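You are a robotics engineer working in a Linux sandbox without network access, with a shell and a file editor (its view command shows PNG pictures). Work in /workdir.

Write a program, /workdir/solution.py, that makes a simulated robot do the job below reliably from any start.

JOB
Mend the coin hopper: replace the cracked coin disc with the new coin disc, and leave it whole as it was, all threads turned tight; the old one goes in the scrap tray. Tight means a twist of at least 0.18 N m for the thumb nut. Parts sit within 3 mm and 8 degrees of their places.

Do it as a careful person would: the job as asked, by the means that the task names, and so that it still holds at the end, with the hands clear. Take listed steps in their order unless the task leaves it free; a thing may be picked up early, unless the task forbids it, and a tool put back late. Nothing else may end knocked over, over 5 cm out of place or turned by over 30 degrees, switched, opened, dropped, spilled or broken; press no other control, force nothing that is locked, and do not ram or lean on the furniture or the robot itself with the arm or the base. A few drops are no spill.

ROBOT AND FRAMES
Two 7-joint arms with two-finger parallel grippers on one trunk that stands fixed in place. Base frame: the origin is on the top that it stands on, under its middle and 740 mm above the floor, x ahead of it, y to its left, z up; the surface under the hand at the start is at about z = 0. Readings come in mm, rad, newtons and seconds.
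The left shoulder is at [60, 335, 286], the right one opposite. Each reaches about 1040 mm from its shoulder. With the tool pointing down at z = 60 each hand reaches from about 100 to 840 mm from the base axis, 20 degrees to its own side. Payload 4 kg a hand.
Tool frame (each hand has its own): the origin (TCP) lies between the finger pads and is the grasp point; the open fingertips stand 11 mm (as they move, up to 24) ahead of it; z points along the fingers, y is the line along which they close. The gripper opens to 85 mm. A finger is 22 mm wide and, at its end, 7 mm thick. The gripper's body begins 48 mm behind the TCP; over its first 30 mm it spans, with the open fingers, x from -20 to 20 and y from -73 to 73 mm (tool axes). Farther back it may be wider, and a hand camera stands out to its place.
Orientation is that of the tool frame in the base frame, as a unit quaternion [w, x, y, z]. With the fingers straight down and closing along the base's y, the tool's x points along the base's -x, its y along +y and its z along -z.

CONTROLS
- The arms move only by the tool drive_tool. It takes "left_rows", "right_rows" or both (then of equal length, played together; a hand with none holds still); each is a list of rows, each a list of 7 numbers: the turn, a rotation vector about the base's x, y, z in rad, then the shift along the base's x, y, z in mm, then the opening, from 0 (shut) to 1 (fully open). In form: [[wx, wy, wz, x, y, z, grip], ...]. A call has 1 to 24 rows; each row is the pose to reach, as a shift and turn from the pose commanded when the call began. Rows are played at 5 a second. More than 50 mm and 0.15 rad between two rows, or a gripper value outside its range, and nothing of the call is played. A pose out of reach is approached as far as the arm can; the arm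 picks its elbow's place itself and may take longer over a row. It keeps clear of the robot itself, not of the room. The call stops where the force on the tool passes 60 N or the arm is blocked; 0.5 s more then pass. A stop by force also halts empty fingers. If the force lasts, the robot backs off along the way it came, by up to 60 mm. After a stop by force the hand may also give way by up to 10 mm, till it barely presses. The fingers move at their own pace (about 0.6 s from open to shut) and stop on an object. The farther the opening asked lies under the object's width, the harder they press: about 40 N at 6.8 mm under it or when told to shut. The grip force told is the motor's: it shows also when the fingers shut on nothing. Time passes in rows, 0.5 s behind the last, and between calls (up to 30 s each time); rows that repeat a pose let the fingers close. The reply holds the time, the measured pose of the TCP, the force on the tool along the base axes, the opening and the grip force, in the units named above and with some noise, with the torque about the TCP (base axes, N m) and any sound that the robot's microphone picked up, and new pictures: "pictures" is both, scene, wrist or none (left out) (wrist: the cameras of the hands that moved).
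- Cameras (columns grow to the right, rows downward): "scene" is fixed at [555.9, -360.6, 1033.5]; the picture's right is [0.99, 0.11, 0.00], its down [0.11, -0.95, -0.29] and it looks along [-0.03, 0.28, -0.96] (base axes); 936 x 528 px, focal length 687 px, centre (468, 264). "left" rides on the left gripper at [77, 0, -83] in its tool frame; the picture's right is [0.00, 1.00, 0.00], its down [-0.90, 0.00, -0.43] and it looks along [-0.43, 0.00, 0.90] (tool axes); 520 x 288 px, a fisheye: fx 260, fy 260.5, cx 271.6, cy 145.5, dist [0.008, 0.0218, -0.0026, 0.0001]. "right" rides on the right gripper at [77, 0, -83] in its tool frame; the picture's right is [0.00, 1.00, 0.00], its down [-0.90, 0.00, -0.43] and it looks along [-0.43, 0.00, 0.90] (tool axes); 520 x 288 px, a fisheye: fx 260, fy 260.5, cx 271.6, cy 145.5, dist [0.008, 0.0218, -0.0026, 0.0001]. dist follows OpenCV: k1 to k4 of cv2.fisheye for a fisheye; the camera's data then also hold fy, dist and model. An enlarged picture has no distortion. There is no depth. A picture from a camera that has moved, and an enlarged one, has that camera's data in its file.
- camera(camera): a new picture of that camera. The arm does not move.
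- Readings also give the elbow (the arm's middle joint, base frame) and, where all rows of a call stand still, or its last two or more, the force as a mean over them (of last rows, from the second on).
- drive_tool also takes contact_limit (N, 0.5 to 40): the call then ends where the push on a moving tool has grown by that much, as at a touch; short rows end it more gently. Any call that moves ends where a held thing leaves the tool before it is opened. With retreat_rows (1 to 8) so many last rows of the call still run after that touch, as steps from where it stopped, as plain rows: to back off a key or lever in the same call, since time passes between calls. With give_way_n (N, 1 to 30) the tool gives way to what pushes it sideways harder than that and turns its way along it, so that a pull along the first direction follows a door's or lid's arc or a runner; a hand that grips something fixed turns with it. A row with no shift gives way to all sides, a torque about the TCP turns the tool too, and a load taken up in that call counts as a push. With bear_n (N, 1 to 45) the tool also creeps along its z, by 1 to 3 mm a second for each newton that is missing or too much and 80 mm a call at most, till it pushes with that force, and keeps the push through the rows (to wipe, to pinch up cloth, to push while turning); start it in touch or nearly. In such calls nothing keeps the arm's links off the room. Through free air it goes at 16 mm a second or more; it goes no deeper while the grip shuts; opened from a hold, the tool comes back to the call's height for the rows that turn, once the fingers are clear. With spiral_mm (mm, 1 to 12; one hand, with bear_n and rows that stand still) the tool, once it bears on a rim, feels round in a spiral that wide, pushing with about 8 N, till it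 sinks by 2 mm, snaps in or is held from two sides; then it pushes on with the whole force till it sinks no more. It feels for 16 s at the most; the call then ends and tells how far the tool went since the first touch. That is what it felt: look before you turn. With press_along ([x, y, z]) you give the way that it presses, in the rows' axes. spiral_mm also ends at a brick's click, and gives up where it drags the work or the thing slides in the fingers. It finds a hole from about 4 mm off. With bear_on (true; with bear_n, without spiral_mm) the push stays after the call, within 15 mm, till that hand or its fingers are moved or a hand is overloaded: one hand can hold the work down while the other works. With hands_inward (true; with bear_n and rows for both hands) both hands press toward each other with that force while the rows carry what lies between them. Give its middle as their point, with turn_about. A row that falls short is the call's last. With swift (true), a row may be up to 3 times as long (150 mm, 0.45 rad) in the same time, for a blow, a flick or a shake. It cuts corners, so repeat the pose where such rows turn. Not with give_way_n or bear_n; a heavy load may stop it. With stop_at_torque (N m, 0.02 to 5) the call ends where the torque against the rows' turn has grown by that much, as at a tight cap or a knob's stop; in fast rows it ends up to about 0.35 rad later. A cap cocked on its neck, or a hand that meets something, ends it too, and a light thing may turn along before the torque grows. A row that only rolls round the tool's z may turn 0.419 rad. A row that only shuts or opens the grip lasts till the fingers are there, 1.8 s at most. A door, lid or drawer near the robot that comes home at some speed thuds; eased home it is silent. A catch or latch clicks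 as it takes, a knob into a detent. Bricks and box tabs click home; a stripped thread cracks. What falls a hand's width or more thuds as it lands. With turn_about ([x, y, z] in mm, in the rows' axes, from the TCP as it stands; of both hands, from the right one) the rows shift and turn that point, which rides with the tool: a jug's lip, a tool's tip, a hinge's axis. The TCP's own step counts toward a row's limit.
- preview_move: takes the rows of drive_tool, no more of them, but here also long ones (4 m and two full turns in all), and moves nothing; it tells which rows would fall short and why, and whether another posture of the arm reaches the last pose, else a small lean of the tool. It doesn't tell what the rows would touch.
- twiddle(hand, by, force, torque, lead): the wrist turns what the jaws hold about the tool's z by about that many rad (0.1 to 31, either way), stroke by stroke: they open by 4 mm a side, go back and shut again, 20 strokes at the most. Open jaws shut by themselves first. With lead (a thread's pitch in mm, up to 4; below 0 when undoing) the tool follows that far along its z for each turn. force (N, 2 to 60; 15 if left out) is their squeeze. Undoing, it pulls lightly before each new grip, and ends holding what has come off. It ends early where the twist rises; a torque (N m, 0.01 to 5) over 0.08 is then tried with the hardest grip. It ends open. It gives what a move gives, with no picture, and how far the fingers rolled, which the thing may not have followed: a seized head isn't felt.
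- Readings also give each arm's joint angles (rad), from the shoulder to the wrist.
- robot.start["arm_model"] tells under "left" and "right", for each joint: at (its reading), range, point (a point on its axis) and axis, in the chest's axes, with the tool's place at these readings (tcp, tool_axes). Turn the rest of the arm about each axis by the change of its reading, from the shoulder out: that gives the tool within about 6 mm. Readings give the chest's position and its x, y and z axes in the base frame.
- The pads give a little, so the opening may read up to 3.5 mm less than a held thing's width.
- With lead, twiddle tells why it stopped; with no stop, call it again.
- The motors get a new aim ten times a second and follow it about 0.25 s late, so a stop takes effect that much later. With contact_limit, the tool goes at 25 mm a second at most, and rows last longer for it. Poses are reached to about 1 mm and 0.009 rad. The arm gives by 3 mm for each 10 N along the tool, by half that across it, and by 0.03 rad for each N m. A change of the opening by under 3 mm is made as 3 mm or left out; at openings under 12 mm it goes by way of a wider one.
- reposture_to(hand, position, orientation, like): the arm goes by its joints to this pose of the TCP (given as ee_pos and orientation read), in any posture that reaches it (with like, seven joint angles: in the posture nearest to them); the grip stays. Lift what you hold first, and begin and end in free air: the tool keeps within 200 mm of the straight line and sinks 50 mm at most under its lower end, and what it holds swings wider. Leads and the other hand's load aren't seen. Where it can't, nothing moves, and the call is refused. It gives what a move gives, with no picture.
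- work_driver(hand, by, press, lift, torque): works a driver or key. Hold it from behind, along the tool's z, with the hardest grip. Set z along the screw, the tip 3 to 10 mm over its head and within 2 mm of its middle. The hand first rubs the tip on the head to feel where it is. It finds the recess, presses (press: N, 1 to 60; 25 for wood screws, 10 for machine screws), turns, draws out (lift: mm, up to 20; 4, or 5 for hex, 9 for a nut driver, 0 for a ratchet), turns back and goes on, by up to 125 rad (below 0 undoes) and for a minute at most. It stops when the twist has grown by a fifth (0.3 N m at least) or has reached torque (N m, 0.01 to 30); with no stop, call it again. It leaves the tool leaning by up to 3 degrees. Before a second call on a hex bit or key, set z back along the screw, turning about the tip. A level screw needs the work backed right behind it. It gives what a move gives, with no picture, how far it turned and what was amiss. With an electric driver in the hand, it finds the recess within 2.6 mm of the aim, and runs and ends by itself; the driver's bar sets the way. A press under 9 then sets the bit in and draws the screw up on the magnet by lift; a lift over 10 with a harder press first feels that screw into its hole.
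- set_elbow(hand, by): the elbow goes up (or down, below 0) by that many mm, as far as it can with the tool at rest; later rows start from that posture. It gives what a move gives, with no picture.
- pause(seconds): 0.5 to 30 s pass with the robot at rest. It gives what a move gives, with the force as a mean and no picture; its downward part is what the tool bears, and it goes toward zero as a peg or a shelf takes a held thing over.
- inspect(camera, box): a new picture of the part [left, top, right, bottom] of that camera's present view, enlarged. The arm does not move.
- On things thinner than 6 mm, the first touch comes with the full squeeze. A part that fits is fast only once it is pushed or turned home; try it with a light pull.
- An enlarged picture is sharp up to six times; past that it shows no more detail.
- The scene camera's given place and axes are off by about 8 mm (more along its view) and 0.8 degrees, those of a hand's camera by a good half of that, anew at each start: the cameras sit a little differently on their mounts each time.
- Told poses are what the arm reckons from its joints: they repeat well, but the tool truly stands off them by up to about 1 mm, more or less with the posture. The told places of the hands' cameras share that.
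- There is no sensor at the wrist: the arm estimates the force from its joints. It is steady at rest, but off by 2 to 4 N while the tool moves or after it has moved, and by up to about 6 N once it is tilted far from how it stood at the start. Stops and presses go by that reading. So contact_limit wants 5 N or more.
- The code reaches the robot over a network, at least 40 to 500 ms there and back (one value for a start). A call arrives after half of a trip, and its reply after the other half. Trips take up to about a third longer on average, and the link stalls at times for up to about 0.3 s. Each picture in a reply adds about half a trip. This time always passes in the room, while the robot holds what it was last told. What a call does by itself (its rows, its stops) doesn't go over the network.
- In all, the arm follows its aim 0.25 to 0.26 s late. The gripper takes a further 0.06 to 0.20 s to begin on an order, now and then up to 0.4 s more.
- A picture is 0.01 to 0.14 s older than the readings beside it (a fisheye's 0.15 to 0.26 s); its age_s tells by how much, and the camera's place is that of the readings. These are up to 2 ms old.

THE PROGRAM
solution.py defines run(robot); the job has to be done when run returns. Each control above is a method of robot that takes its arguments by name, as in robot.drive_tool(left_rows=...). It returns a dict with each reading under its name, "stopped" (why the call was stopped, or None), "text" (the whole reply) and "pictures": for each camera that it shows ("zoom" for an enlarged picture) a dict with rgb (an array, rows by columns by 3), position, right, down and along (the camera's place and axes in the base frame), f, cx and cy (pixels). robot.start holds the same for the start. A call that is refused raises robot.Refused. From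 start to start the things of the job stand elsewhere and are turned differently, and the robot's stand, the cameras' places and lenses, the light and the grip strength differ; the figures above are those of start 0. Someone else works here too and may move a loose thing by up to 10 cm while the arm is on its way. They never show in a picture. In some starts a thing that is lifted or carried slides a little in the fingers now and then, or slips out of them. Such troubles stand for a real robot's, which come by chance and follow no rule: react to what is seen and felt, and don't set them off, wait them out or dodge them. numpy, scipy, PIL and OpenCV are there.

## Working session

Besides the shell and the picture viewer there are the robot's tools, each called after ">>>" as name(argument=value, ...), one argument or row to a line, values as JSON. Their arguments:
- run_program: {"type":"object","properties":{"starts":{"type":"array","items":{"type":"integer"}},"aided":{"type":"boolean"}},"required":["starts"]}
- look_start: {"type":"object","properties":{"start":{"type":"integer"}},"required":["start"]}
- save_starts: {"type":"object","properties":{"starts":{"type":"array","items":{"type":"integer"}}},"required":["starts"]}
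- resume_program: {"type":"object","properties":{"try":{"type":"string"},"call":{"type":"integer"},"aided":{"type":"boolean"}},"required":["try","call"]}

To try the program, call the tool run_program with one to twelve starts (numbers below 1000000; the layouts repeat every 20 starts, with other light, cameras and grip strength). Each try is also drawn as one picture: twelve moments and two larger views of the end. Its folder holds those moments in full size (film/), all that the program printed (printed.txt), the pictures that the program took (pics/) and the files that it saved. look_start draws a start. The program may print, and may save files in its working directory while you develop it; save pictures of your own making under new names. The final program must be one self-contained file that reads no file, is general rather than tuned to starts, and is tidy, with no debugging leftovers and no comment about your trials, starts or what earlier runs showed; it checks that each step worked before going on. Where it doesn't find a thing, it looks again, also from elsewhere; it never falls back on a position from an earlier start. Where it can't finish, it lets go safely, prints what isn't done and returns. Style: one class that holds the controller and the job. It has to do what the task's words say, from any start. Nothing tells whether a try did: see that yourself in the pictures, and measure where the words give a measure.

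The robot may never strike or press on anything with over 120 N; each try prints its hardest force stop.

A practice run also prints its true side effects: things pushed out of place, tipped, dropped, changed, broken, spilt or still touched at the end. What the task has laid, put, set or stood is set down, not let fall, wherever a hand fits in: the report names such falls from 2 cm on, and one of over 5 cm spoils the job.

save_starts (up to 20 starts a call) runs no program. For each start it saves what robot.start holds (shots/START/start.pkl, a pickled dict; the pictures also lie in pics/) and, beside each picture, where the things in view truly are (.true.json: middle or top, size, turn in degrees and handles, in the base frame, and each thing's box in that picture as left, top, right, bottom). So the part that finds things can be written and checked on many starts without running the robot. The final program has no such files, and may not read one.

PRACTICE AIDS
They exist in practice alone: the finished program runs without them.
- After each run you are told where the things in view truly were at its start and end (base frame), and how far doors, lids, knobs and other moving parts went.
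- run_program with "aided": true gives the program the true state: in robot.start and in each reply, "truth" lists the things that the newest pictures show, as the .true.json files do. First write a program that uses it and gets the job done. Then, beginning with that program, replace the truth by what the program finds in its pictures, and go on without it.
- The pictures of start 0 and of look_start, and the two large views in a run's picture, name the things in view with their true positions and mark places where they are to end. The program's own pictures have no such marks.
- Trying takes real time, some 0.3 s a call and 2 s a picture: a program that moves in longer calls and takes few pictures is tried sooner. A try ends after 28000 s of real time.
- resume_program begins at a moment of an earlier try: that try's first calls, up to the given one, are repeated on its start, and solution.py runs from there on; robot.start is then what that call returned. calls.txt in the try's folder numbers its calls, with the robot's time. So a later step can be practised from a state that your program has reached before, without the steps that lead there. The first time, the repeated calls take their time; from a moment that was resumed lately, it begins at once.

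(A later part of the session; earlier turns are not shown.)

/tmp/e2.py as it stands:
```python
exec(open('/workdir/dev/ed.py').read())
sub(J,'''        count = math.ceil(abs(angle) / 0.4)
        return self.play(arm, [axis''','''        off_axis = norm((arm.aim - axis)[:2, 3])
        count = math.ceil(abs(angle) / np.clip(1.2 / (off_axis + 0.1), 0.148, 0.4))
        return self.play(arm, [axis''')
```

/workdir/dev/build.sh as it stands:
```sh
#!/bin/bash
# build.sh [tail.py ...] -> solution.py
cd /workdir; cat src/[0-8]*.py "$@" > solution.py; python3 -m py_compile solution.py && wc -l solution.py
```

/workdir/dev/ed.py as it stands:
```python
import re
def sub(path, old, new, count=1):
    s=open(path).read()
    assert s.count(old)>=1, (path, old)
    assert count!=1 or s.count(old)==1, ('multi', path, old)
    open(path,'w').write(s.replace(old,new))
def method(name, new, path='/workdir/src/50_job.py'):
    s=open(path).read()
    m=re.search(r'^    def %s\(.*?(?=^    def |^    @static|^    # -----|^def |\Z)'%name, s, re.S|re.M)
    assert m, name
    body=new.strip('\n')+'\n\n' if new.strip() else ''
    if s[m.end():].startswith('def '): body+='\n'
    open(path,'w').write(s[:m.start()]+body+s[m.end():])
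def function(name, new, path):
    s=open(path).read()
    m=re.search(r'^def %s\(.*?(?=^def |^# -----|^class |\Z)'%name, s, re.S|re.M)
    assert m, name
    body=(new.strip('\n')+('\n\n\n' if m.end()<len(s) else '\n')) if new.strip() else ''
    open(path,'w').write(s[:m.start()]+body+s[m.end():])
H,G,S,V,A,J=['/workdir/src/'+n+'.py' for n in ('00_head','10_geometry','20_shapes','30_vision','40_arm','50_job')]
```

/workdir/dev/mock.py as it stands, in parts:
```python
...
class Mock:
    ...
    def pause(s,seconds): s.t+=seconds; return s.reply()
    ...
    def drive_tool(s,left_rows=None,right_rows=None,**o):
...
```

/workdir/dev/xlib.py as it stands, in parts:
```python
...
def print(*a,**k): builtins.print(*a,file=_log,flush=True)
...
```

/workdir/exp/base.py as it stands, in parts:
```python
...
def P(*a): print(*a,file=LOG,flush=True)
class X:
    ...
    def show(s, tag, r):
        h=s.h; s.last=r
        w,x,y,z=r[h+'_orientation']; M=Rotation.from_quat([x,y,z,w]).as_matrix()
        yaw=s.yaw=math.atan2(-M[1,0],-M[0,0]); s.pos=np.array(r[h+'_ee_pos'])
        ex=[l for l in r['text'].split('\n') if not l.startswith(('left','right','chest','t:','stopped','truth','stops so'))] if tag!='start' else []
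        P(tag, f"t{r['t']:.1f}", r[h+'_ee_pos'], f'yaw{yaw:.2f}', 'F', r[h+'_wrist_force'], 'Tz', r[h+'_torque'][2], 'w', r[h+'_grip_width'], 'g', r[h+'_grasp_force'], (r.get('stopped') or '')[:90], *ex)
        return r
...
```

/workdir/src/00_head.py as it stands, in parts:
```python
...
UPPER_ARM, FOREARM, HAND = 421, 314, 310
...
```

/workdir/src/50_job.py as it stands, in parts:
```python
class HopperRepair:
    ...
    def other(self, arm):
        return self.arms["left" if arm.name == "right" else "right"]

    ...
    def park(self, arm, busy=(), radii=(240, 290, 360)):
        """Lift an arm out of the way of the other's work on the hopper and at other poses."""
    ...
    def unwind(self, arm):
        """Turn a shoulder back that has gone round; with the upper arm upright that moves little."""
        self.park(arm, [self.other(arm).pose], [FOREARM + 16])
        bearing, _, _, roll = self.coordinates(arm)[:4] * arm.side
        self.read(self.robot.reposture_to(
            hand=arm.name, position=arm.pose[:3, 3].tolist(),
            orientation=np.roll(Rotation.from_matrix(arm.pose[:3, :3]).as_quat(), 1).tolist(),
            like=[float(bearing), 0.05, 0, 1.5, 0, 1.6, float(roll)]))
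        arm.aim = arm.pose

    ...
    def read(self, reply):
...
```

```bash
cd /workdir && for r in 023_start55 024_start55 025_start55 026_start55 030_start75; do grep "reposture_to" runs/$r/log.txt | sed -E "s/'orientation': \[[^]]*\], //; s/([0-9]\.[0-9]{2})[0-9]+/\1/g" | cut -c1-250; done; sed -n 9,22p runs/031_start75/log.txt | sed -E "s/\{'position.*\} //" | cut -c1-150; cat exp/base.py | head -50; cat exp/e2.py | head -30
```

```text
9 476s l _run_code/recover/unwind reposture_to {'position': [278.03, 107.65, 400.0], 'like': [np.float64(0.80), 0, 0, 1.5, 0, 1.6, np.float64(-0.30)]} [278.1 107.8 399.5] r0.30 l0.00 sw-0.01 j1.1,-0.0,0.3 e  F [1.5, -1.7, -2.6] Tz 0.06 w 24.4 g 42.3 
9 476s l _run_code/recover/unwind reposture_to {'position': [278.03, 107.65, 400.0], 'like': [np.float64(0.80), 0, 0, 1.5, 0, 1.6, np.float64(-0.30)]} [278.2 107.9 399.8] r0.30 l0.00 sw-0.02 j1.3,-0.0,0.5 e  F [0.0, -0.4, -1.5] Tz -0.09 w 24.4 g 42.7
9 476s l _run_code/recover/unwind reposture_to {'position': [278.03, 107.65, 400.0], 'like': [np.float64(0.80), 0, 0, 1.5, 0, 1.6, np.float64(-0.30)]} [278.1 107.8 399.5] r0.30 l0.00 sw-0.01 j1.1,-0.0,0.3 e  F [1.4, -1.8, -2.3] Tz 0.04 w 24.4 g 42.3 
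9 476s l _run_code/recover/unwind reposture_to {'position': [278.12, 107.73, 400.0], 'like': [np.float64(0.80), 0, 0, 1.5, 0, 1.6, np.float64(-0.29)]} [278.  107.6 399.5] r0.30 l0.00 sw-0.01 j1.1,-0.0,0.3 e  F [1.5, 0.2, -3.0] Tz 0.06 w 24.4 g 42.7 
221 480s l _run_code/recover/unwind reposture_to {'position': [275.79, 105.52, 400.0], 'like': [np.float64(0.81), 0, 0, 1.5, 0, 1.6, np.float64(-0.31)]} [275.9 105.7 400.1] r0.31 l0.00 sw-0.01 j1.1,-0.0,0.3 e  F [1.5, -0.1, -0.9] Tz 0.12 w 24.4 g 40.
6 inspect {'camera': 'scene', 'box': [504, 285, 582, 362]} spot/sight/zoom pic 6
   SIGHT new coin disc share 0.92/0.99 cpu 0.4 [153.5  39.6 -15.1] -10.2 lean 0.4 err [ -2.5  -6.4 -15.6] yaw -0.2 tilt 0
7 inspect {'camera': 'scene', 'box': [602, 246, 738, 382]} spot/sight/zoom pic 7
   SIGHT scrap tray share 0.76/1.01 cpu 0.2 [  74.5 -124.1   -9.7] 29.8 lean 0.4 
8 18s r park/take_route/follow 2  [374.3 -27.4 400.5] r2.37 l0.00 sw0.04 j0.7,0.3,-0.1 e [-0.7  0.1  0.5] F [0.4, -0.1, 0.7] Tz -0.18 w 85.3 g 0.0 
9 21s r park/take_route/follow 10  [ 348.6 -305.9  399.7] r2.37 l0.00 sw0.02 j0.3,-0.1,0.2 e [ 0.   0.1 -0.3] F [-1.4, 0.2, 2.6] Tz -0.06 w 85.3 g 0.1
10 23s l unwind/park/raise_elbow set_elbow {'by': 300} [409.5 358.1 334.6] r3.08 l0.00 sw-0.30 j1.9,-0.2,1.8 e  F [1.5, -1.9, -0.4] Tz 0.06 w 85.3 g 0
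11 24s l unwind/park/raise_elbow set_elbow {'by': 300} [409.5 358.  334.4] r3.08 l0.00 sw-0.30 j1.9,-0.2,1.8 e  F [1.5, -1.9, -0.4] Tz 0.06 w 85.3 g 0
12 27s l park/take_route/follow 13  [289.6 571.5 400.2] r-2.60 l0.00 sw-0.25 j1.0,-0.2,1.6 e [-0.3 -0.2  0.2] F [0.2, -0.9, -1.8] Tz 0.16 w 85.3 g 0.1
13 28s l take_route/follow/raise_elbow set_elbow {'by': 300} [289.8 571.4 400.1] r-2.60 l0.00 sw-0.07 j1.0,-0.1,1.8 e  F [2.0, -2.8, -2.8] Tz 0.14 w 8
14 34s l calibrate/travel/unwind reposture_to [289.5 571.6 400. ] r-2.60 l0.01 sw0.00 j-0.7,0.0,0.1 e  F [1.8, -1.5, 0.2] Tz 0.09 w 85.3 g 0.1 
15 38s l travel/take_route/follow 14  [372.7 109.5 399.5] r-1.85 l0.00 sw-0.14 j0.2,0.2,-0.5 e [ 0.3 -0.6 -0.5] F [1.1, 0.2, -0.5] Tz 0.23 w 85.3 g 0.
16 39s l travel/take_route/follow 6  [372.1 109.5 245.7] r-1.84 l0.00 sw-0.16 j0.2,0.3,-0.5 e [-0.3 -0.6  0.1] F [0.9, -0.9, 1.6] Tz 0.05 w 85.3 g 0.1
17 inspect {'camera': 'left', 'box': [226, 0, 424, 216]} calibrate/sight/zoom pic 8
import numpy as np, math
from scipy.spatial.transform import Rotation
np.set_printoptions(precision=2, suppress=True, linewidth=200)
LOG=open('log.txt','w')
def P(*a): print(*a,file=LOG,flush=True)
class X:
    def __init__(s, robot, h='right'):
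        s.r=robot; s.h=h; s.last=robot.start; s.show('start', robot.start)
    def show(s, tag, r):
        h=s.h; s.last=r
        w,x,y,z=r[h+'_orientation']; M=Rotation.from_quat([x,y,z,w]).as_matrix()
        yaw=s.yaw=math.atan2(-M[1,0],-M[0,0]); s.pos=np.array(r[h+'_ee_pos'])
        ex=[l for l in r['text'].split('\n') if not l.startswith(('left','right','chest','t:','stopped','truth','stops so'))] if tag!='start' else []
        P(tag, f"t{r['t']:.1f}", r[h+'_ee_pos'], f'yaw{yaw:.2f}', 'F', r[h+'_wrist_force'], 'Tz', r[h+'_torque'][2], 'w', r[h+'_grip_width'], 'g', r[h+'_grasp_force'], (r.get('stopped') or '')[:90], *ex)
        return r
    def drive(s, tag, rows, **k):
        return s.show(tag, s.r.drive_tool(**{s.h+'_rows':[list(map(float,r)) for r in rows]}, **k))
    def roll(s, tag, ang, step, grip, lead=0, rest=0, pre=0, last=(), **k):
        n=max(1,math.ceil(abs(ang)/step-1e-6))
        rows=[[0,0,ang*i/n,0,0,lead*ang*i/n/6.283,grip] for i in range(1,n+1)]
        for i,g in enumerate(last[::-1]): rows[-1-i][6]=g
        return s.drive(tag, [[0,0,0,0,0,0,grip]]*pre+rows+[rows[-1]]*rest, **k)
    def jaws(s, grip, tag='jaws'):
        return s.drive(tag, [[0,0,0,0,0,0,grip]])
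    def truth(s, name='thumb nut', near=(588,-20)):
        r=s.r.camera(camera=s.h)
        c=[t for t in r.get('truth',[]) if t['name']==name]
        t=min(c,key=lambda t: np.hypot(t['centre'][0]-near[0],t['centre'][1]-near[1])) if c else None
        P('      TRUTH', t and (t['centre'], t['yaw'], t['tilt']))
def run(robot):
    x = X(robot); N=(488,-20)
    x.truth(near=N)
    x.roll('light', -3.2, .4, 21.7/85, lead=1, pre=1, rest=1); x.jaws(35/85); x.truth(near=N)
    for i in range(3):
        x.roll('back', 3.2, .4, 35/85, rest=1)
        x.roll('hard', -3.2, .4, 0, pre=1, rest=1); x.jaws(35/85); x.truth(near=N)
    x.roll('back', 1.6, .4, 35/85, rest=1)
    for tq in (0.18, 0.3, 0.45):
        x.show(f'twiddle {tq}', robot.twiddle(hand='right', by=2, force=60, torque=tq, lead=1)); x.truth(near=N)
    for k in range(4):
        x.show(f'undo', robot.twiddle(hand='right', by=-0.3, force=60, lead=-1)); x.truth(near=N)
    for tq in (0.08, 0.14, 0.18, 0.22, 0.26, 0.3, 0.45):
        x.show(f'twiddle {tq}', robot.twiddle(hand='right', by=2, force=60, torque=tq, lead=1)); x.truth(near=N)
```

View /workdir/runs/031_start55/film.png

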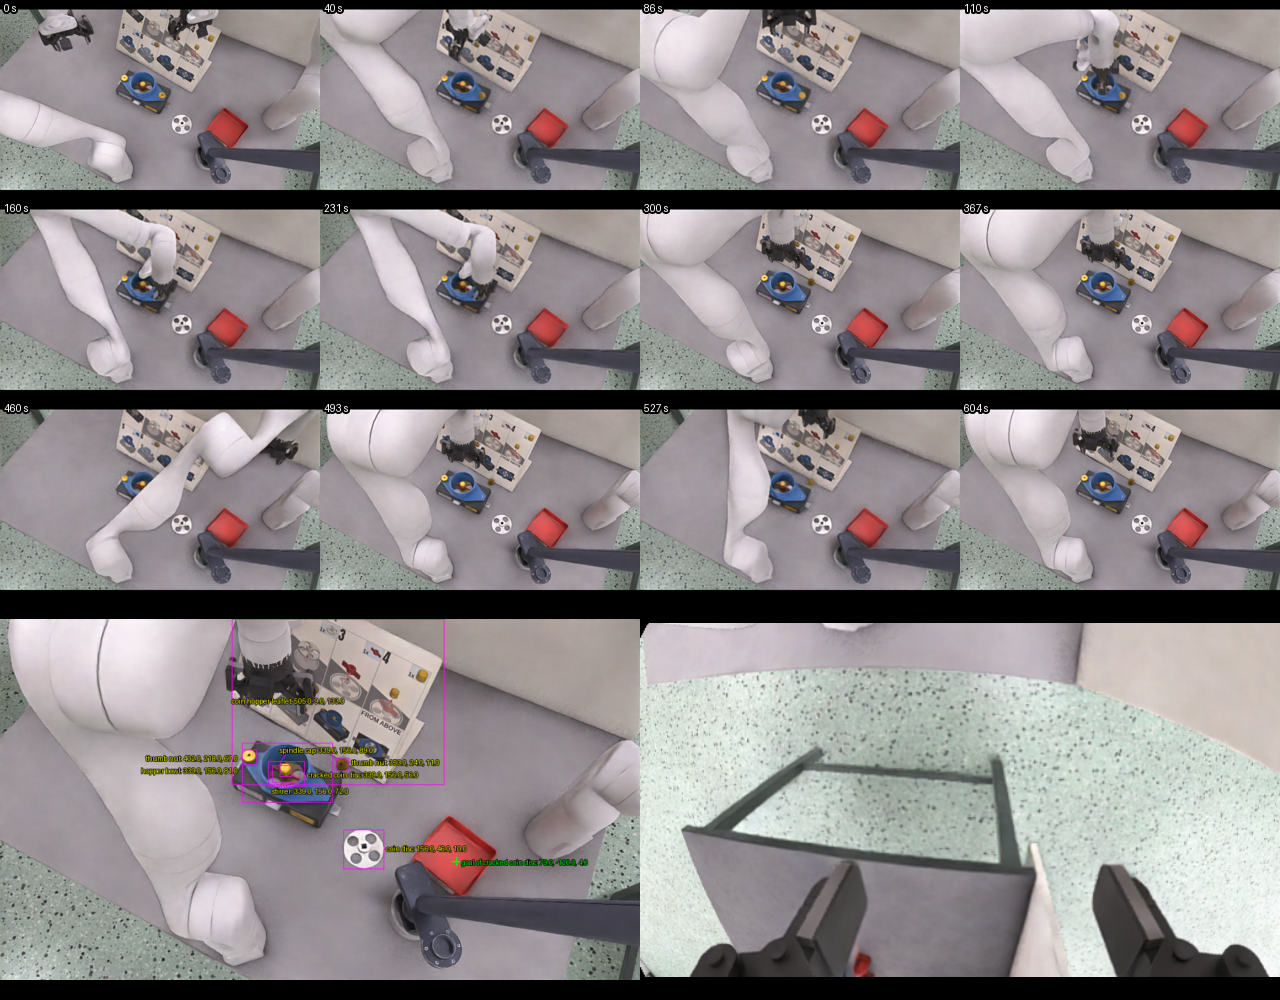

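```bash
cd /workdir && cat > exp/e3.py <<'E'
def run(robot):
    x = X(robot, 'left')
    def J(tag, r): x.show(tag, r); P('     ', r['left_joint angles'], r['left_elbow'])
    J('start', robot.start)
    r = robot.start
    def repo(radius, like):
        r = x.last; b = 0.8
        pos = [60 + radius*math.cos(b), 335 + radius*math.sin(b), 400.]
        try: J(f'repo {radius} {like}', robot.reposture_to(hand='left', position=pos, orientation=robot.start['left_orientation'], like=like))
        except robot.Refused as e: P('refused', e)
    repo(330, [-0.8, 0.05, 0, 1.5, 0, 1.6, 2.6]); P(x.last['text'])
    J('pause', robot.pause(seconds=2))
    repo(330, [-0.8, 0.05, 0, 1.5, 0, 1.6, 2.6])
    repo(440, [-0.8, 0.3, 0, 1.3, 0, 1.6, 2.6])
    J('pause', robot.pause(seconds=2))
    for k in range(3):
        repo(440, [2.34, -0.3, 3.0, 1.3, 0, 1.6, 2.6])
        repo(440, [-0.8, 0.3, 0, 1.3, 0, 1.6, 2.6])
    for k in range(3):
        repo(400, [2.34, -0.3, 3.0, 1.3, 0, 1.6, 2.6])
        J('in', robot.drive_tool(left_rows=[[0,0,0,-17*i*math.cos(.8),-17*i*math.sin(.8),0,1] for i in (1,2,3,4,5,5)]))
        repo(400, [-0.8, 0.3, 0, 1.3, 0, 1.6, 2.6])
E
cat exp/base.py exp/e3.py > solution.py
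```

```text
(no output)
```

>>> resume_program(
  try="031_start55",
  call=13,
  aided=true,
)

```text
start 55: the program ran to its end; ended at 151 s after 20 calls; force stops 0; side effects: none; picture: runs/032_start55/film.png
truly, at the start (base frame, mm): coin disc middle [156.0, 46.0, 10.0], turned 170.0 degrees; stirrer middle [339.0, 156.0, 72.0], turned -135.0 degrees; hopper bowl middle [339.0, 156.0, 81.0], turned -135.0 degrees; spindle cap middle [339.0, 156.0, 89.0], turned -135.0 degrees; thumb nut middle [402.0, 218.0, 67.0], turned -135.0 degrees; thumb nut middle [277.0, 93.0, 67.0], turned -135.0 degrees; cracked coin disc middle [339.0, 156.0, 56.0], turned -135.0 degrees; scrap top [79.0, -120.0, 4.0], turned -150.0 degrees; coin hopper leaflet middle [503.0, 10.0, 133.0], turned -142.0 degrees; scrap tray middle [79.0, -120.0, 18.0], turned -150.0 degrees
truly, at the end (base frame, mm): coin disc middle [156.0, 46.0, 10.0], turned 170.0 degrees; stirrer middle [339.0, 156.0, 72.0], turned -135.0 degrees; hopper bowl middle [339.0, 156.0, 81.0], turned -135.0 degrees; spindle cap middle [339.0, 156.0, 89.0], turned -135.0 degrees; thumb nut middle [402.0, 218.0, 67.0], turned -135.0 degrees; thumb nut middle [277.0, 93.0, 67.0], turned -135.0 degrees; cracked coin disc middle [339.0, 156.0, 56.0], turned -135.0 degrees; scrap top [79.0, -120.0, 4.0], turned -150.0 degrees
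```

```bash
cd /workdir && cat $(ls -d runs/* | tail -1)/log.txt | cut -c1-220
```

```text
start t28.7 [290.1, 571.7, 400.2] yaw1.34 F [2.0, -2.3, -2.2] Tz -0.04 w 85.1 g 0.0 
start t28.7 [290.1, 571.7, 400.2] yaw1.34 F [2.0, -2.3, -2.2] Tz -0.04 w 85.1 g 0.0 
      [1.065, -0.065, 1.845, 1.543, 0.061, 1.58, 2.58] [61.9, 354.9, 706.0]
repo 330 [-0.8, 0.05, 0, 1.5, 0, 1.6, 2.6] t34.2 [289.3, 571.7, 400.0] yaw1.34 F [-0.3, 0.8, -0.2] Tz 0.22 w 85.1 g 0.1 
      [1.178, -0.045, 1.993, 1.543, 0.038, 1.578, 2.615] [67.9, 347.9, 706.1]
t: 34.2
left_ee_pos: [289.3, 571.7, 400.0]
left_orientation: [0.0, -0.622, 0.783, -0.002]
left_wrist_force: [-0.3, 0.8, -0.2]
left_torque: [-0.2, 0.06, 0.22]
left_grip_width: 85.1
left_grasp_force: 0.1
left_joint angles: [1.178, -0.045, 1.993, 1.543, 0.038, 1.578, 2.615]
left_elbow: [67.9, 347.9, 706.1]
right_ee_pos: [348.7, -306.4, 399.6]
right_orientation: [0.0, 0.326, 0.945, 0.001]
right_wrist_force: [-0.9, 1.8, -0.6]
right_torque: [-0.21, -0.05, 0.07]
right_grip_width: 85.1
right_grasp_force: 0.0
right_joint angles: [0.229, -0.065, 0.141, 1.623, 0.007, 1.58, 2.388]
right_elbow: [36.1, -340.9, 705.9]
chest position: [-0.1, 0.1, 286.1]
chest axes: [[1.0, 0.0, 0.0], [0.0, 1.0, 0.0], [0.0, 0.0, 1.0]]
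pause t36.8 [289.3, 571.7, 400.0] yaw1.34 F [-0.4, 0.7, -0.3] Tz 0.22 w 85.1 g 0.1 
      [1.178, -0.045, 1.993, 1.543, 0.038, 1.578, 2.615] [67.9, 347.9, 706.1]
repo 330 [-0.8, 0.05, 0, 1.5, 0, 1.6, 2.6] t42.6 [290.5, 572.3, 399.4] yaw1.34 F [1.4, -0.7, -1.2] Tz -0.09 w 85.1 g 0.0 
      [1.234, -0.045, 2.047, 1.543, 0.042, 1.576, 2.613] [68.9, 348.1, 706.0]
repo 440 [-0.8, 0.3, 0, 1.3, 0, 1.6, 2.6] t48.6 [366.6, 650.1, 400.0] yaw1.34 F [0.3, -2.0, -2.7] Tz -0.05 w 85.1 g 0.1 
      [-0.799, 0.311, 0.014, 1.187, -0.003, 1.642, 2.611] [145.9, 426.0, 686.0]
pause t51.2 [366.7, 650.1, 400.0] yaw1.34 F [0.3, -1.9, -2.8] Tz -0.04 w 85.1 g 0.1 
      [-0.799, 0.311, 0.014, 1.187, -0.003, 1.642, 2.611] [145.9, 426.0, 686.0]
repo 440 [2.34, -0.3, 3.0, 1.3, 0, 1.6, 2.6] t59.3 [366.9, 650.9, 400.0] yaw1.34 F [-2.9, 0.0, 1.1] Tz 0.08 w 85.1 g 0.1 
      [2.086, -0.318, 2.85, 1.194, 0.089, 1.641, 2.583] [138.9, 434.0, 686.1]
repo 440 [-0.8, 0.3, 0, 1.3, 0, 1.6, 2.6] t67.5 [366.6, 650.8, 400.1] yaw1.34 F [-0.7, -0.8, -1.1] Tz 0.04 w 85.1 g 0.1 
      [-0.792, 0.314, 0.026, 1.182, -0.005, 1.646, 2.618] [147.1, 425.7, 686.0]
repo 440 [2.34, -0.3, 3.0, 1.3, 0, 1.6, 2.6] t75.6 [366.9, 650.5, 400.4] yaw1.34 F [-0.7, -1.4, -0.4] Tz 0.18 w 85.1 g 0.0 
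      [2.08, -0.319, 2.838, 1.19, 0.094, 1.646, 2.578] [139.0, 435.0, 686.1]
repo 440 [-0.8, 0.3, 0, 1.3, 0, 1.6, 2.6] t83.7 [366.3, 650.5, 399.7] yaw1.34 F [0.6, -1.3, -0.2] Tz 0.0 w 85.1 g 0.1 
      [-0.796, 0.309, 0.024, 1.189, -0.01, 1.639, 2.618] [146.0, 425.1, 687.0]
repo 440 [2.34, -0.3, 3.0, 1.3, 0, 1.6, 2.6] t91.9 [366.6, 650.5, 399.9] yaw1.34 F [1.2, 1.0, -1.1] Tz 0.02 w 85.1 g 0.1 
      [2.079, -0.314, 2.843, 1.197, 0.089, 1.637, 2.587] [138.1, 433.1, 687.1]
repo 440 [-0.8, 0.3, 0, 1.3, 0, 1.6, 2.6] t100.0 [366.5, 650.2, 399.5] yaw1.34 F [0.8, -1.2, -1.9] Tz 0.07 w 85.1 g 0.0 
      [-0.789, 0.314, 0.033, 1.183, -0.009, 1.646, 2.62] [148.0, 426.0, 685.8]
repo 400 [2.34, -0.3, 3.0, 1.3, 0, 1.6, 2.6] t108.1 [338.3, 622.3, 400.1] yaw1.35 F [-0.9, -0.4, 0.7] Tz 0.19 w 85.1 g 0.1 
      [2.061, -0.209, 2.871, 1.333, 0.051, 1.6, 2.613] [116.1, 397.2, 698.0]
in t109.9 [279.7, 560.9, 399.9] yaw1.35 F [1.8, 0.5, -1.8] Tz 0.18 w 85.1 g 0.1 
      [1.754, 0.005, 2.642, 1.567, -0.003, 1.581, 2.683] [76.0, 321.1, 707.1]
repo 400 [-0.8, 0.3, 0, 1.3, 0, 1.6, 2.6] t117.2 [339.0, 621.3, 399.8] yaw1.34 F [-0.4, -2.4, -0.5] Tz 0.05 w 85.1 g 0.0 
      [-0.773, 0.211, 0.047, 1.321, -0.007, 1.607, 2.621] [120.0, 396.0, 697.2]
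repo 400 [2.34, -0.3, 3.0, 1.3, 0, 1.6, 2.6] t125.2 [338.6, 622.3, 400.2] yaw1.34 F [0.4, -1.6, -0.4] Tz 0.01 w 85.1 g 0.0 
      [2.068, -0.213, 2.873, 1.328, 0.056, 1.604, 2.613] [116.9, 398.0, 697.9]
in t127.0 [279.2, 560.4, 400.0] yaw1.34 F [2.7, -0.2, -1.3] Tz -0.01 w 85.1 g 0.0 
      [1.754, 0.01, 2.646, 1.571, -0.007, 1.576, 2.691] [76.1, 319.1, 707.0]
repo 400 [-0.8, 0.3, 0, 1.3, 0, 1.6, 2.6] t134.2 [338.8, 621.6, 399.6] yaw1.34 F [1.4, -2.1, -2.6] Tz -0.03 w 85.1 g 0.0 
      [-0.803, 0.216, 0.01, 1.314, -0.002, 1.613, 2.615] [118.8, 399.1, 697.2]
repo 400 [2.34, -0.3, 3.0, 1.3, 0, 1.6, 2.6] t142.3 [338.3, 621.6, 399.7] yaw1.35 F [1.2, 0.2, 0.0] Tz 0.26 w 85.1 g 0.0 
      [2.07, -0.209, 2.878, 1.333, 0.054, 1.6, 2.611] [117.0, 397.1, 697.9]
in t144.1 [279.6, 561.2, 400.0] yaw1.34 F [1.6, 1.5, -0.9] Tz 0.15 w 85.1 g 0.0 
      [1.714, 0.009, 2.606, 1.569, -0.007, 1.58, 2.69] [76.1, 321.0, 706.8]
repo 400 [-0.8, 0.3, 0, 1.3, 0, 1.6, 2.6] t151.4 [339.0, 621.5, 399.7] yaw1.34 F [-1.0, -0.7, -2.2] Tz 0.07 w 85.1 g 0.0 
      [-0.799, 0.211, 0.016, 1.321, -0.003, 1.606, 2.613] [118.1, 397.0, 697.1]
```

```bash
cd /workdir && python3 - <<'E'
exec(open('/workdir/dev/ed.py').read())
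sub(J, '''        """Turn a shoulder back that has gone round; with the upper arm upright that moves little."""
        self.park(arm, [self.other(arm).pose], [FOREARM + 16])''', '''        """Turn the joints of a shoulder back that has gone round, with the hand well clear."""
        self.park(arm, [self.other(arm).pose], [FOREARM + 100])''')
sub(J, "like=[float(bearing), 0.05, 0, 1.5, 0, 1.6, float(roll)]", "like=[float(bearing), 0.25, 0, 1.3, 0, 1.6, float(roll)]")
E
for r in 0 3 75 55; do echo == $r; grep -A14 "DROP" runs/031_start$r/log.txt | grep -E "pic [0-9]+|SIGHT|DROP.*scene" | sed -E "s/\{.camera.: //; s/  +/ /g" | cut -c1-130 | head -14; ls runs/031_start$r/pics | sed -n '60,63p'; done
```

```text
== 0
 DROP second thumb nut scene from [-112. -104. 113.] to [(array([-128., -78., 13.]), 90), (array([ 0., -179., 9.]), 0)]
100 camera 'right'} travel/take_route/follow pic 17
104 camera 'right'} recover/find/picture pic 18
105 inspect 'right', 'box': [237, 49, 297, 107]} spot/sight/zoom pic 19
 SIGHT second thumb nut share 0.34/1.00 cpu 0.1 NONE
106 camera 'scene'} recover/find/picture pic 20
107 inspect 'scene', 'box': [497, 49, 533, 82]} spot/sight/zoom pic 21
 SIGHT second thumb nut share 0.40/1.00 cpu 0.1 NONE
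108 inspect 'scene', 'box': [529, 10, 565, 42]} spot/sight/zoom pic 22
 SIGHT second thumb nut share 0.38/1.00 cpu 0.1 NONE
110 camera 'right'} recover/find/picture pic 23
143_zoom.png
145_right.json
145_right.png
146_zoom.json
== 3
 DROP first thumb nut scene from [ -0. -150. 25.] to [(array([-88., -1., 67.]), 0), (array([ -1., -149., 9.]), 0)]
59 camera 'left'} travel/take_route/follow pic 15
63 camera 'left'} recover/find/picture pic 16
64 inspect 'left', 'box': [237, 108, 303, 169]} spot/sight/zoom pic 17
 SIGHT first thumb nut share 1.00/1.00 cpu 0.2 [599.6 166.4 -1. ] 52.0 lean 0.1 err [-0.4 -1.6 -1.5] yaw 0.0 tilt 0
68 inspect 'left', 'box': [232, 126, 300, 186]} measure/sight/zoom pic 18
 SIGHT second thumb nut share 0.95/1.00 cpu 0.2 [687.4 19.4 57.3] -179.9 lean 0.1 err [-0.6 -0.6 -1.2] yaw -0.0 tilt 0
 DROP second thumb nut scene from [ 91. -180. 26.] to [(array([ 136., -176., 9.]), 180), (array([ -1., -149., 9.]), 0)]
104 camera 'left'} travel/take_route/follow pic 20
108 camera 'left'} recover/find/picture pic 21
109 inspect 'left', 'box': [463, 254, 496, 283]} spot/sight/zoom pic 22
 SIGHT second thumb nut share 0.40/1.00 cpu 0.1 NONE
110 inspect 'left', 'box': [203, 136, 264, 192]} spot/sight/zoom pic 23
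 SIGHT second thumb nut share 0.76/0.80 cpu 0.1 [462.5 193.6 -6.1] 52.0 lean 0.0 err [-0.5 -1.4 -6.6] yaw -0.0 tilt 180
153_left.png
156_left.json
156_left.png
157_zoom.json
== 75
 DROP first thumb nut scene from [-104. 28. 137.] to [(array([-89., -1., 67.]), 0), (array([-20., 17., 60.]), 60)]
65 camera 'left'} travel/take_route/follow pic 14
68 camera 'left'} recover/find/picture pic 15
69 inspect 'left', 'box': [417, 258, 450, 285]} spot/sight/zoom pic 16
 SIGHT first thumb nut share 0.26/1.00 cpu 0.2 NONE
70 inspect 'left', 'box': [407, 248, 442, 277]} spot/sight/zoom pic 17
 SIGHT first thumb nut share 0.17/1.00 cpu 0.1 NONE
71 camera 'scene'} recover/find/picture pic 18
72 inspect 'scene', 'box': [535, 87, 571, 119]} spot/sight/zoom pic 19
 SIGHT first thumb nut share 0.42/1.00 cpu 0.1 NONE
73 inspect 'scene', 'box': [572, 57, 608, 89]} spot/sight/zoom pic 20
 SIGHT first thumb nut share 0.41/1.00 cpu 0.1 NONE
104_zoom.png
105_zoom.json
105_zoom.png
107_left.json
== 55
 DROP first thumb nut scene from [ 7. 16. 372.] to [(array([-88., -0., 67.]), 0), (array([ 84., 102., 11.]), 39)]
95 camera 'left'} park/take_route/follow pic 14
98 camera 'left'} recover/find/picture pic 15
99 inspect 'left', 'box': [286, 101, 317, 131]} spot/sight/zoom pic 16
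 SIGHT first thumb nut share 0.29/1.00 cpu 0.1 NONE
100 inspect 'left', 'box': [359, 189, 385, 212]} spot/sight/zoom pic 17
 SIGHT first thumb nut share 0.00/0.00 cpu 0.1 NONE
101 inspect 'left', 'box': [362, 202, 388, 223]} spot/sight/zoom pic 18
 SIGHT first thumb nut share 0.00/0.00 cpu 0.1 NONE
102 camera 'scene'} recover/find/picture pic 19
103 inspect 'scene', 'box': [479, 195, 518, 230]} spot/sight/zoom pic 20
 SIGHT first thumb nut share 0.38/1.00 cpu 0.1 NONE
104 inspect 'scene', 'box': [601, 63, 636, 93]} spot/sight/zoom pic 21
147_zoom.png
148_zoom.json
148_zoom.png
159_left.json
```

```bash
cd /workdir && python3 - <<'E'
from PIL import Image
import glob
L=[(0,104),(0,105),(0,110),(3,64),(3,108),(3,110),(75,68),(75,75),(75,76)]
W=Image.new('RGB',(1560,3*330))
for i,(r,n) in enumerate(L):
    f=glob.glob(f'runs/031_start{r}/pics/{n:03d}_*.png')
    if not f: print('none',r,n); continue
    im=Image.open(f[0]); print(f[0],im.size); im.thumbnail((520,330)); W.paste(im,(i%3*520,i//3*330))
W.save('v.png')
E
```

```text
none 0 104
none 0 105
none 0 110
none 3 64
none 3 108
none 3 110
none 75 68
none 75 75
none 75 76
```

View /workdir/v.png

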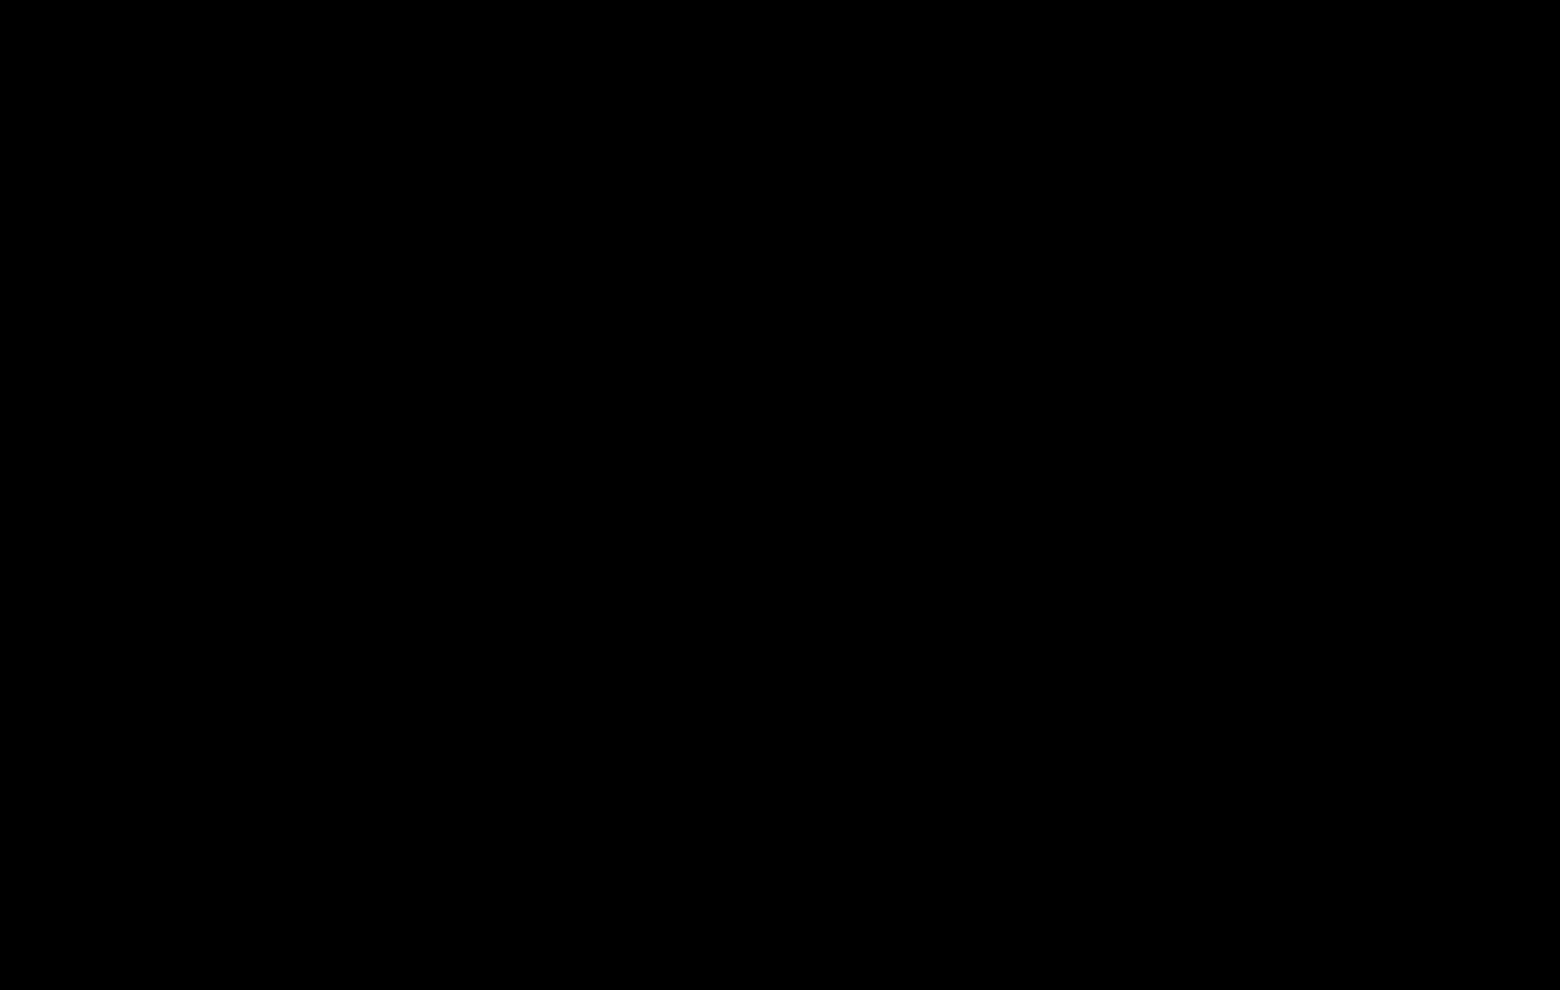

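```bash
cd /workdir && for r in 0 3 75; do ls runs/031_start$r/pics/*.png | xargs -n1 basename | sed 's/.png//' | head -42 | tr '\n' ' '; echo; done
```

```text
000_left 000_right 000_scene 001_scene 002_left 003_right 004_zoom 005_scene 006_zoom 007_zoom 015_zoom 018_zoom 021_zoom 025_zoom 029_zoom 076_zoom 082_zoom 087_zoom 128_scene 129_right 133_right 134_zoom 135_scene 136_zoom 137_zoom 139_right 140_zoom 141_scene 142_zoom 143_zoom 145_right 146_zoom 147_zoom 148_zoom 149_scene 150_zoom 151_zoom 152_zoom 154_right 155_zoom 156_zoom 157_scene 
000_left 000_right 000_scene 001_scene 002_left 003_right 004_zoom 005_scene 006_zoom 012_zoom 015_zoom 017_zoom 020_zoom 021_left 022_zoom 026_zoom 076_scene 077_left 081_left 082_zoom 087_zoom 130_scene 131_left 135_left 136_zoom 137_zoom 140_zoom 147_zoom 152_scene 153_left 156_left 157_zoom 158_zoom 159_zoom 160_scene 161_zoom 162_zoom 163_zoom 166_left 167_zoom 168_zoom 169_zoom 
000_left 000_right 000_scene 001_scene 002_left 003_right 004_zoom 005_scene 006_zoom 007_zoom 021_zoom 024_zoom 026_zoom 030_zoom 034_zoom 086_scene 087_left 090_left 091_zoom 092_zoom 093_scene 094_zoom 095_zoom 097_left 098_scene 099_zoom 100_zoom 102_left 103_scene 104_zoom 105_zoom 107_left 108_scene 109_zoom 110_zoom 112_left 113_zoom 114_zoom 116_left 117_zoom 118_zoom 121_left 
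```

```bash
cd /workdir && cat > dev/tile.py <<'E'
import sys,glob
from PIL import Image
# tile.py run:num ...
L=[a.split(':') for a in sys.argv[1:]]
L=[(r,int(n)) for r,ns in L for n in ns.split(',')]
W=Image.new('RGB',(1260,(len(L)+2)//3*280))
for i,(r,n) in enumerate(L):
    f=glob.glob(f'/workdir/runs/{r}/pics/{n:03d}_*.png')
    if not f: print('none',r,n); continue
    im=Image.open(f[0]); s=min(420/im.size[0],280/im.size[1]); W.paste(im.resize((int(im.size[0]*s),int(im.size[1]*s))),(i%3*420,i//3*280))
W.save('/workdir/v.png')
E
python3 dev/tile.py 031_start0:133,134,140 031_start3:82,135,137 031_start75:90,97,102
```

```text
(no output)
```

View /workdir/v.png

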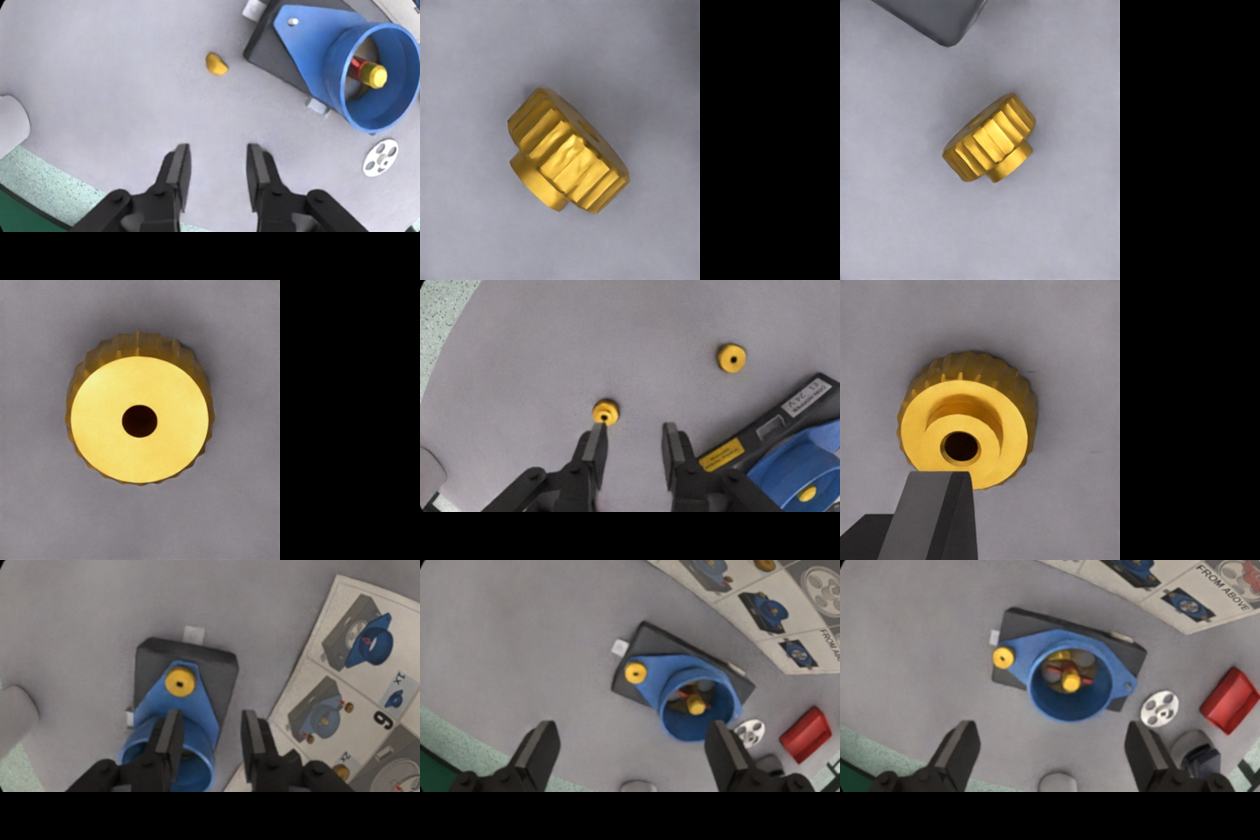

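```bash
cd /workdir && bash dev/build.sh dev/tail.py && timeout 500 python3 dev/mock.py 55 2>&1 | tail -3; bash dev/build.sh dev/tail.py; cp -r src src_bak_033
```

```text
1688 solution.py
== 55 left [10.9, 12.8] t 691 cpu 7 trunk(36,160,l,6,0.1) leaf(28,180,l,6,0.1) reach -1 parks ['[ 349. -306.]']
The hopper is mended.
1688 solution.py
```

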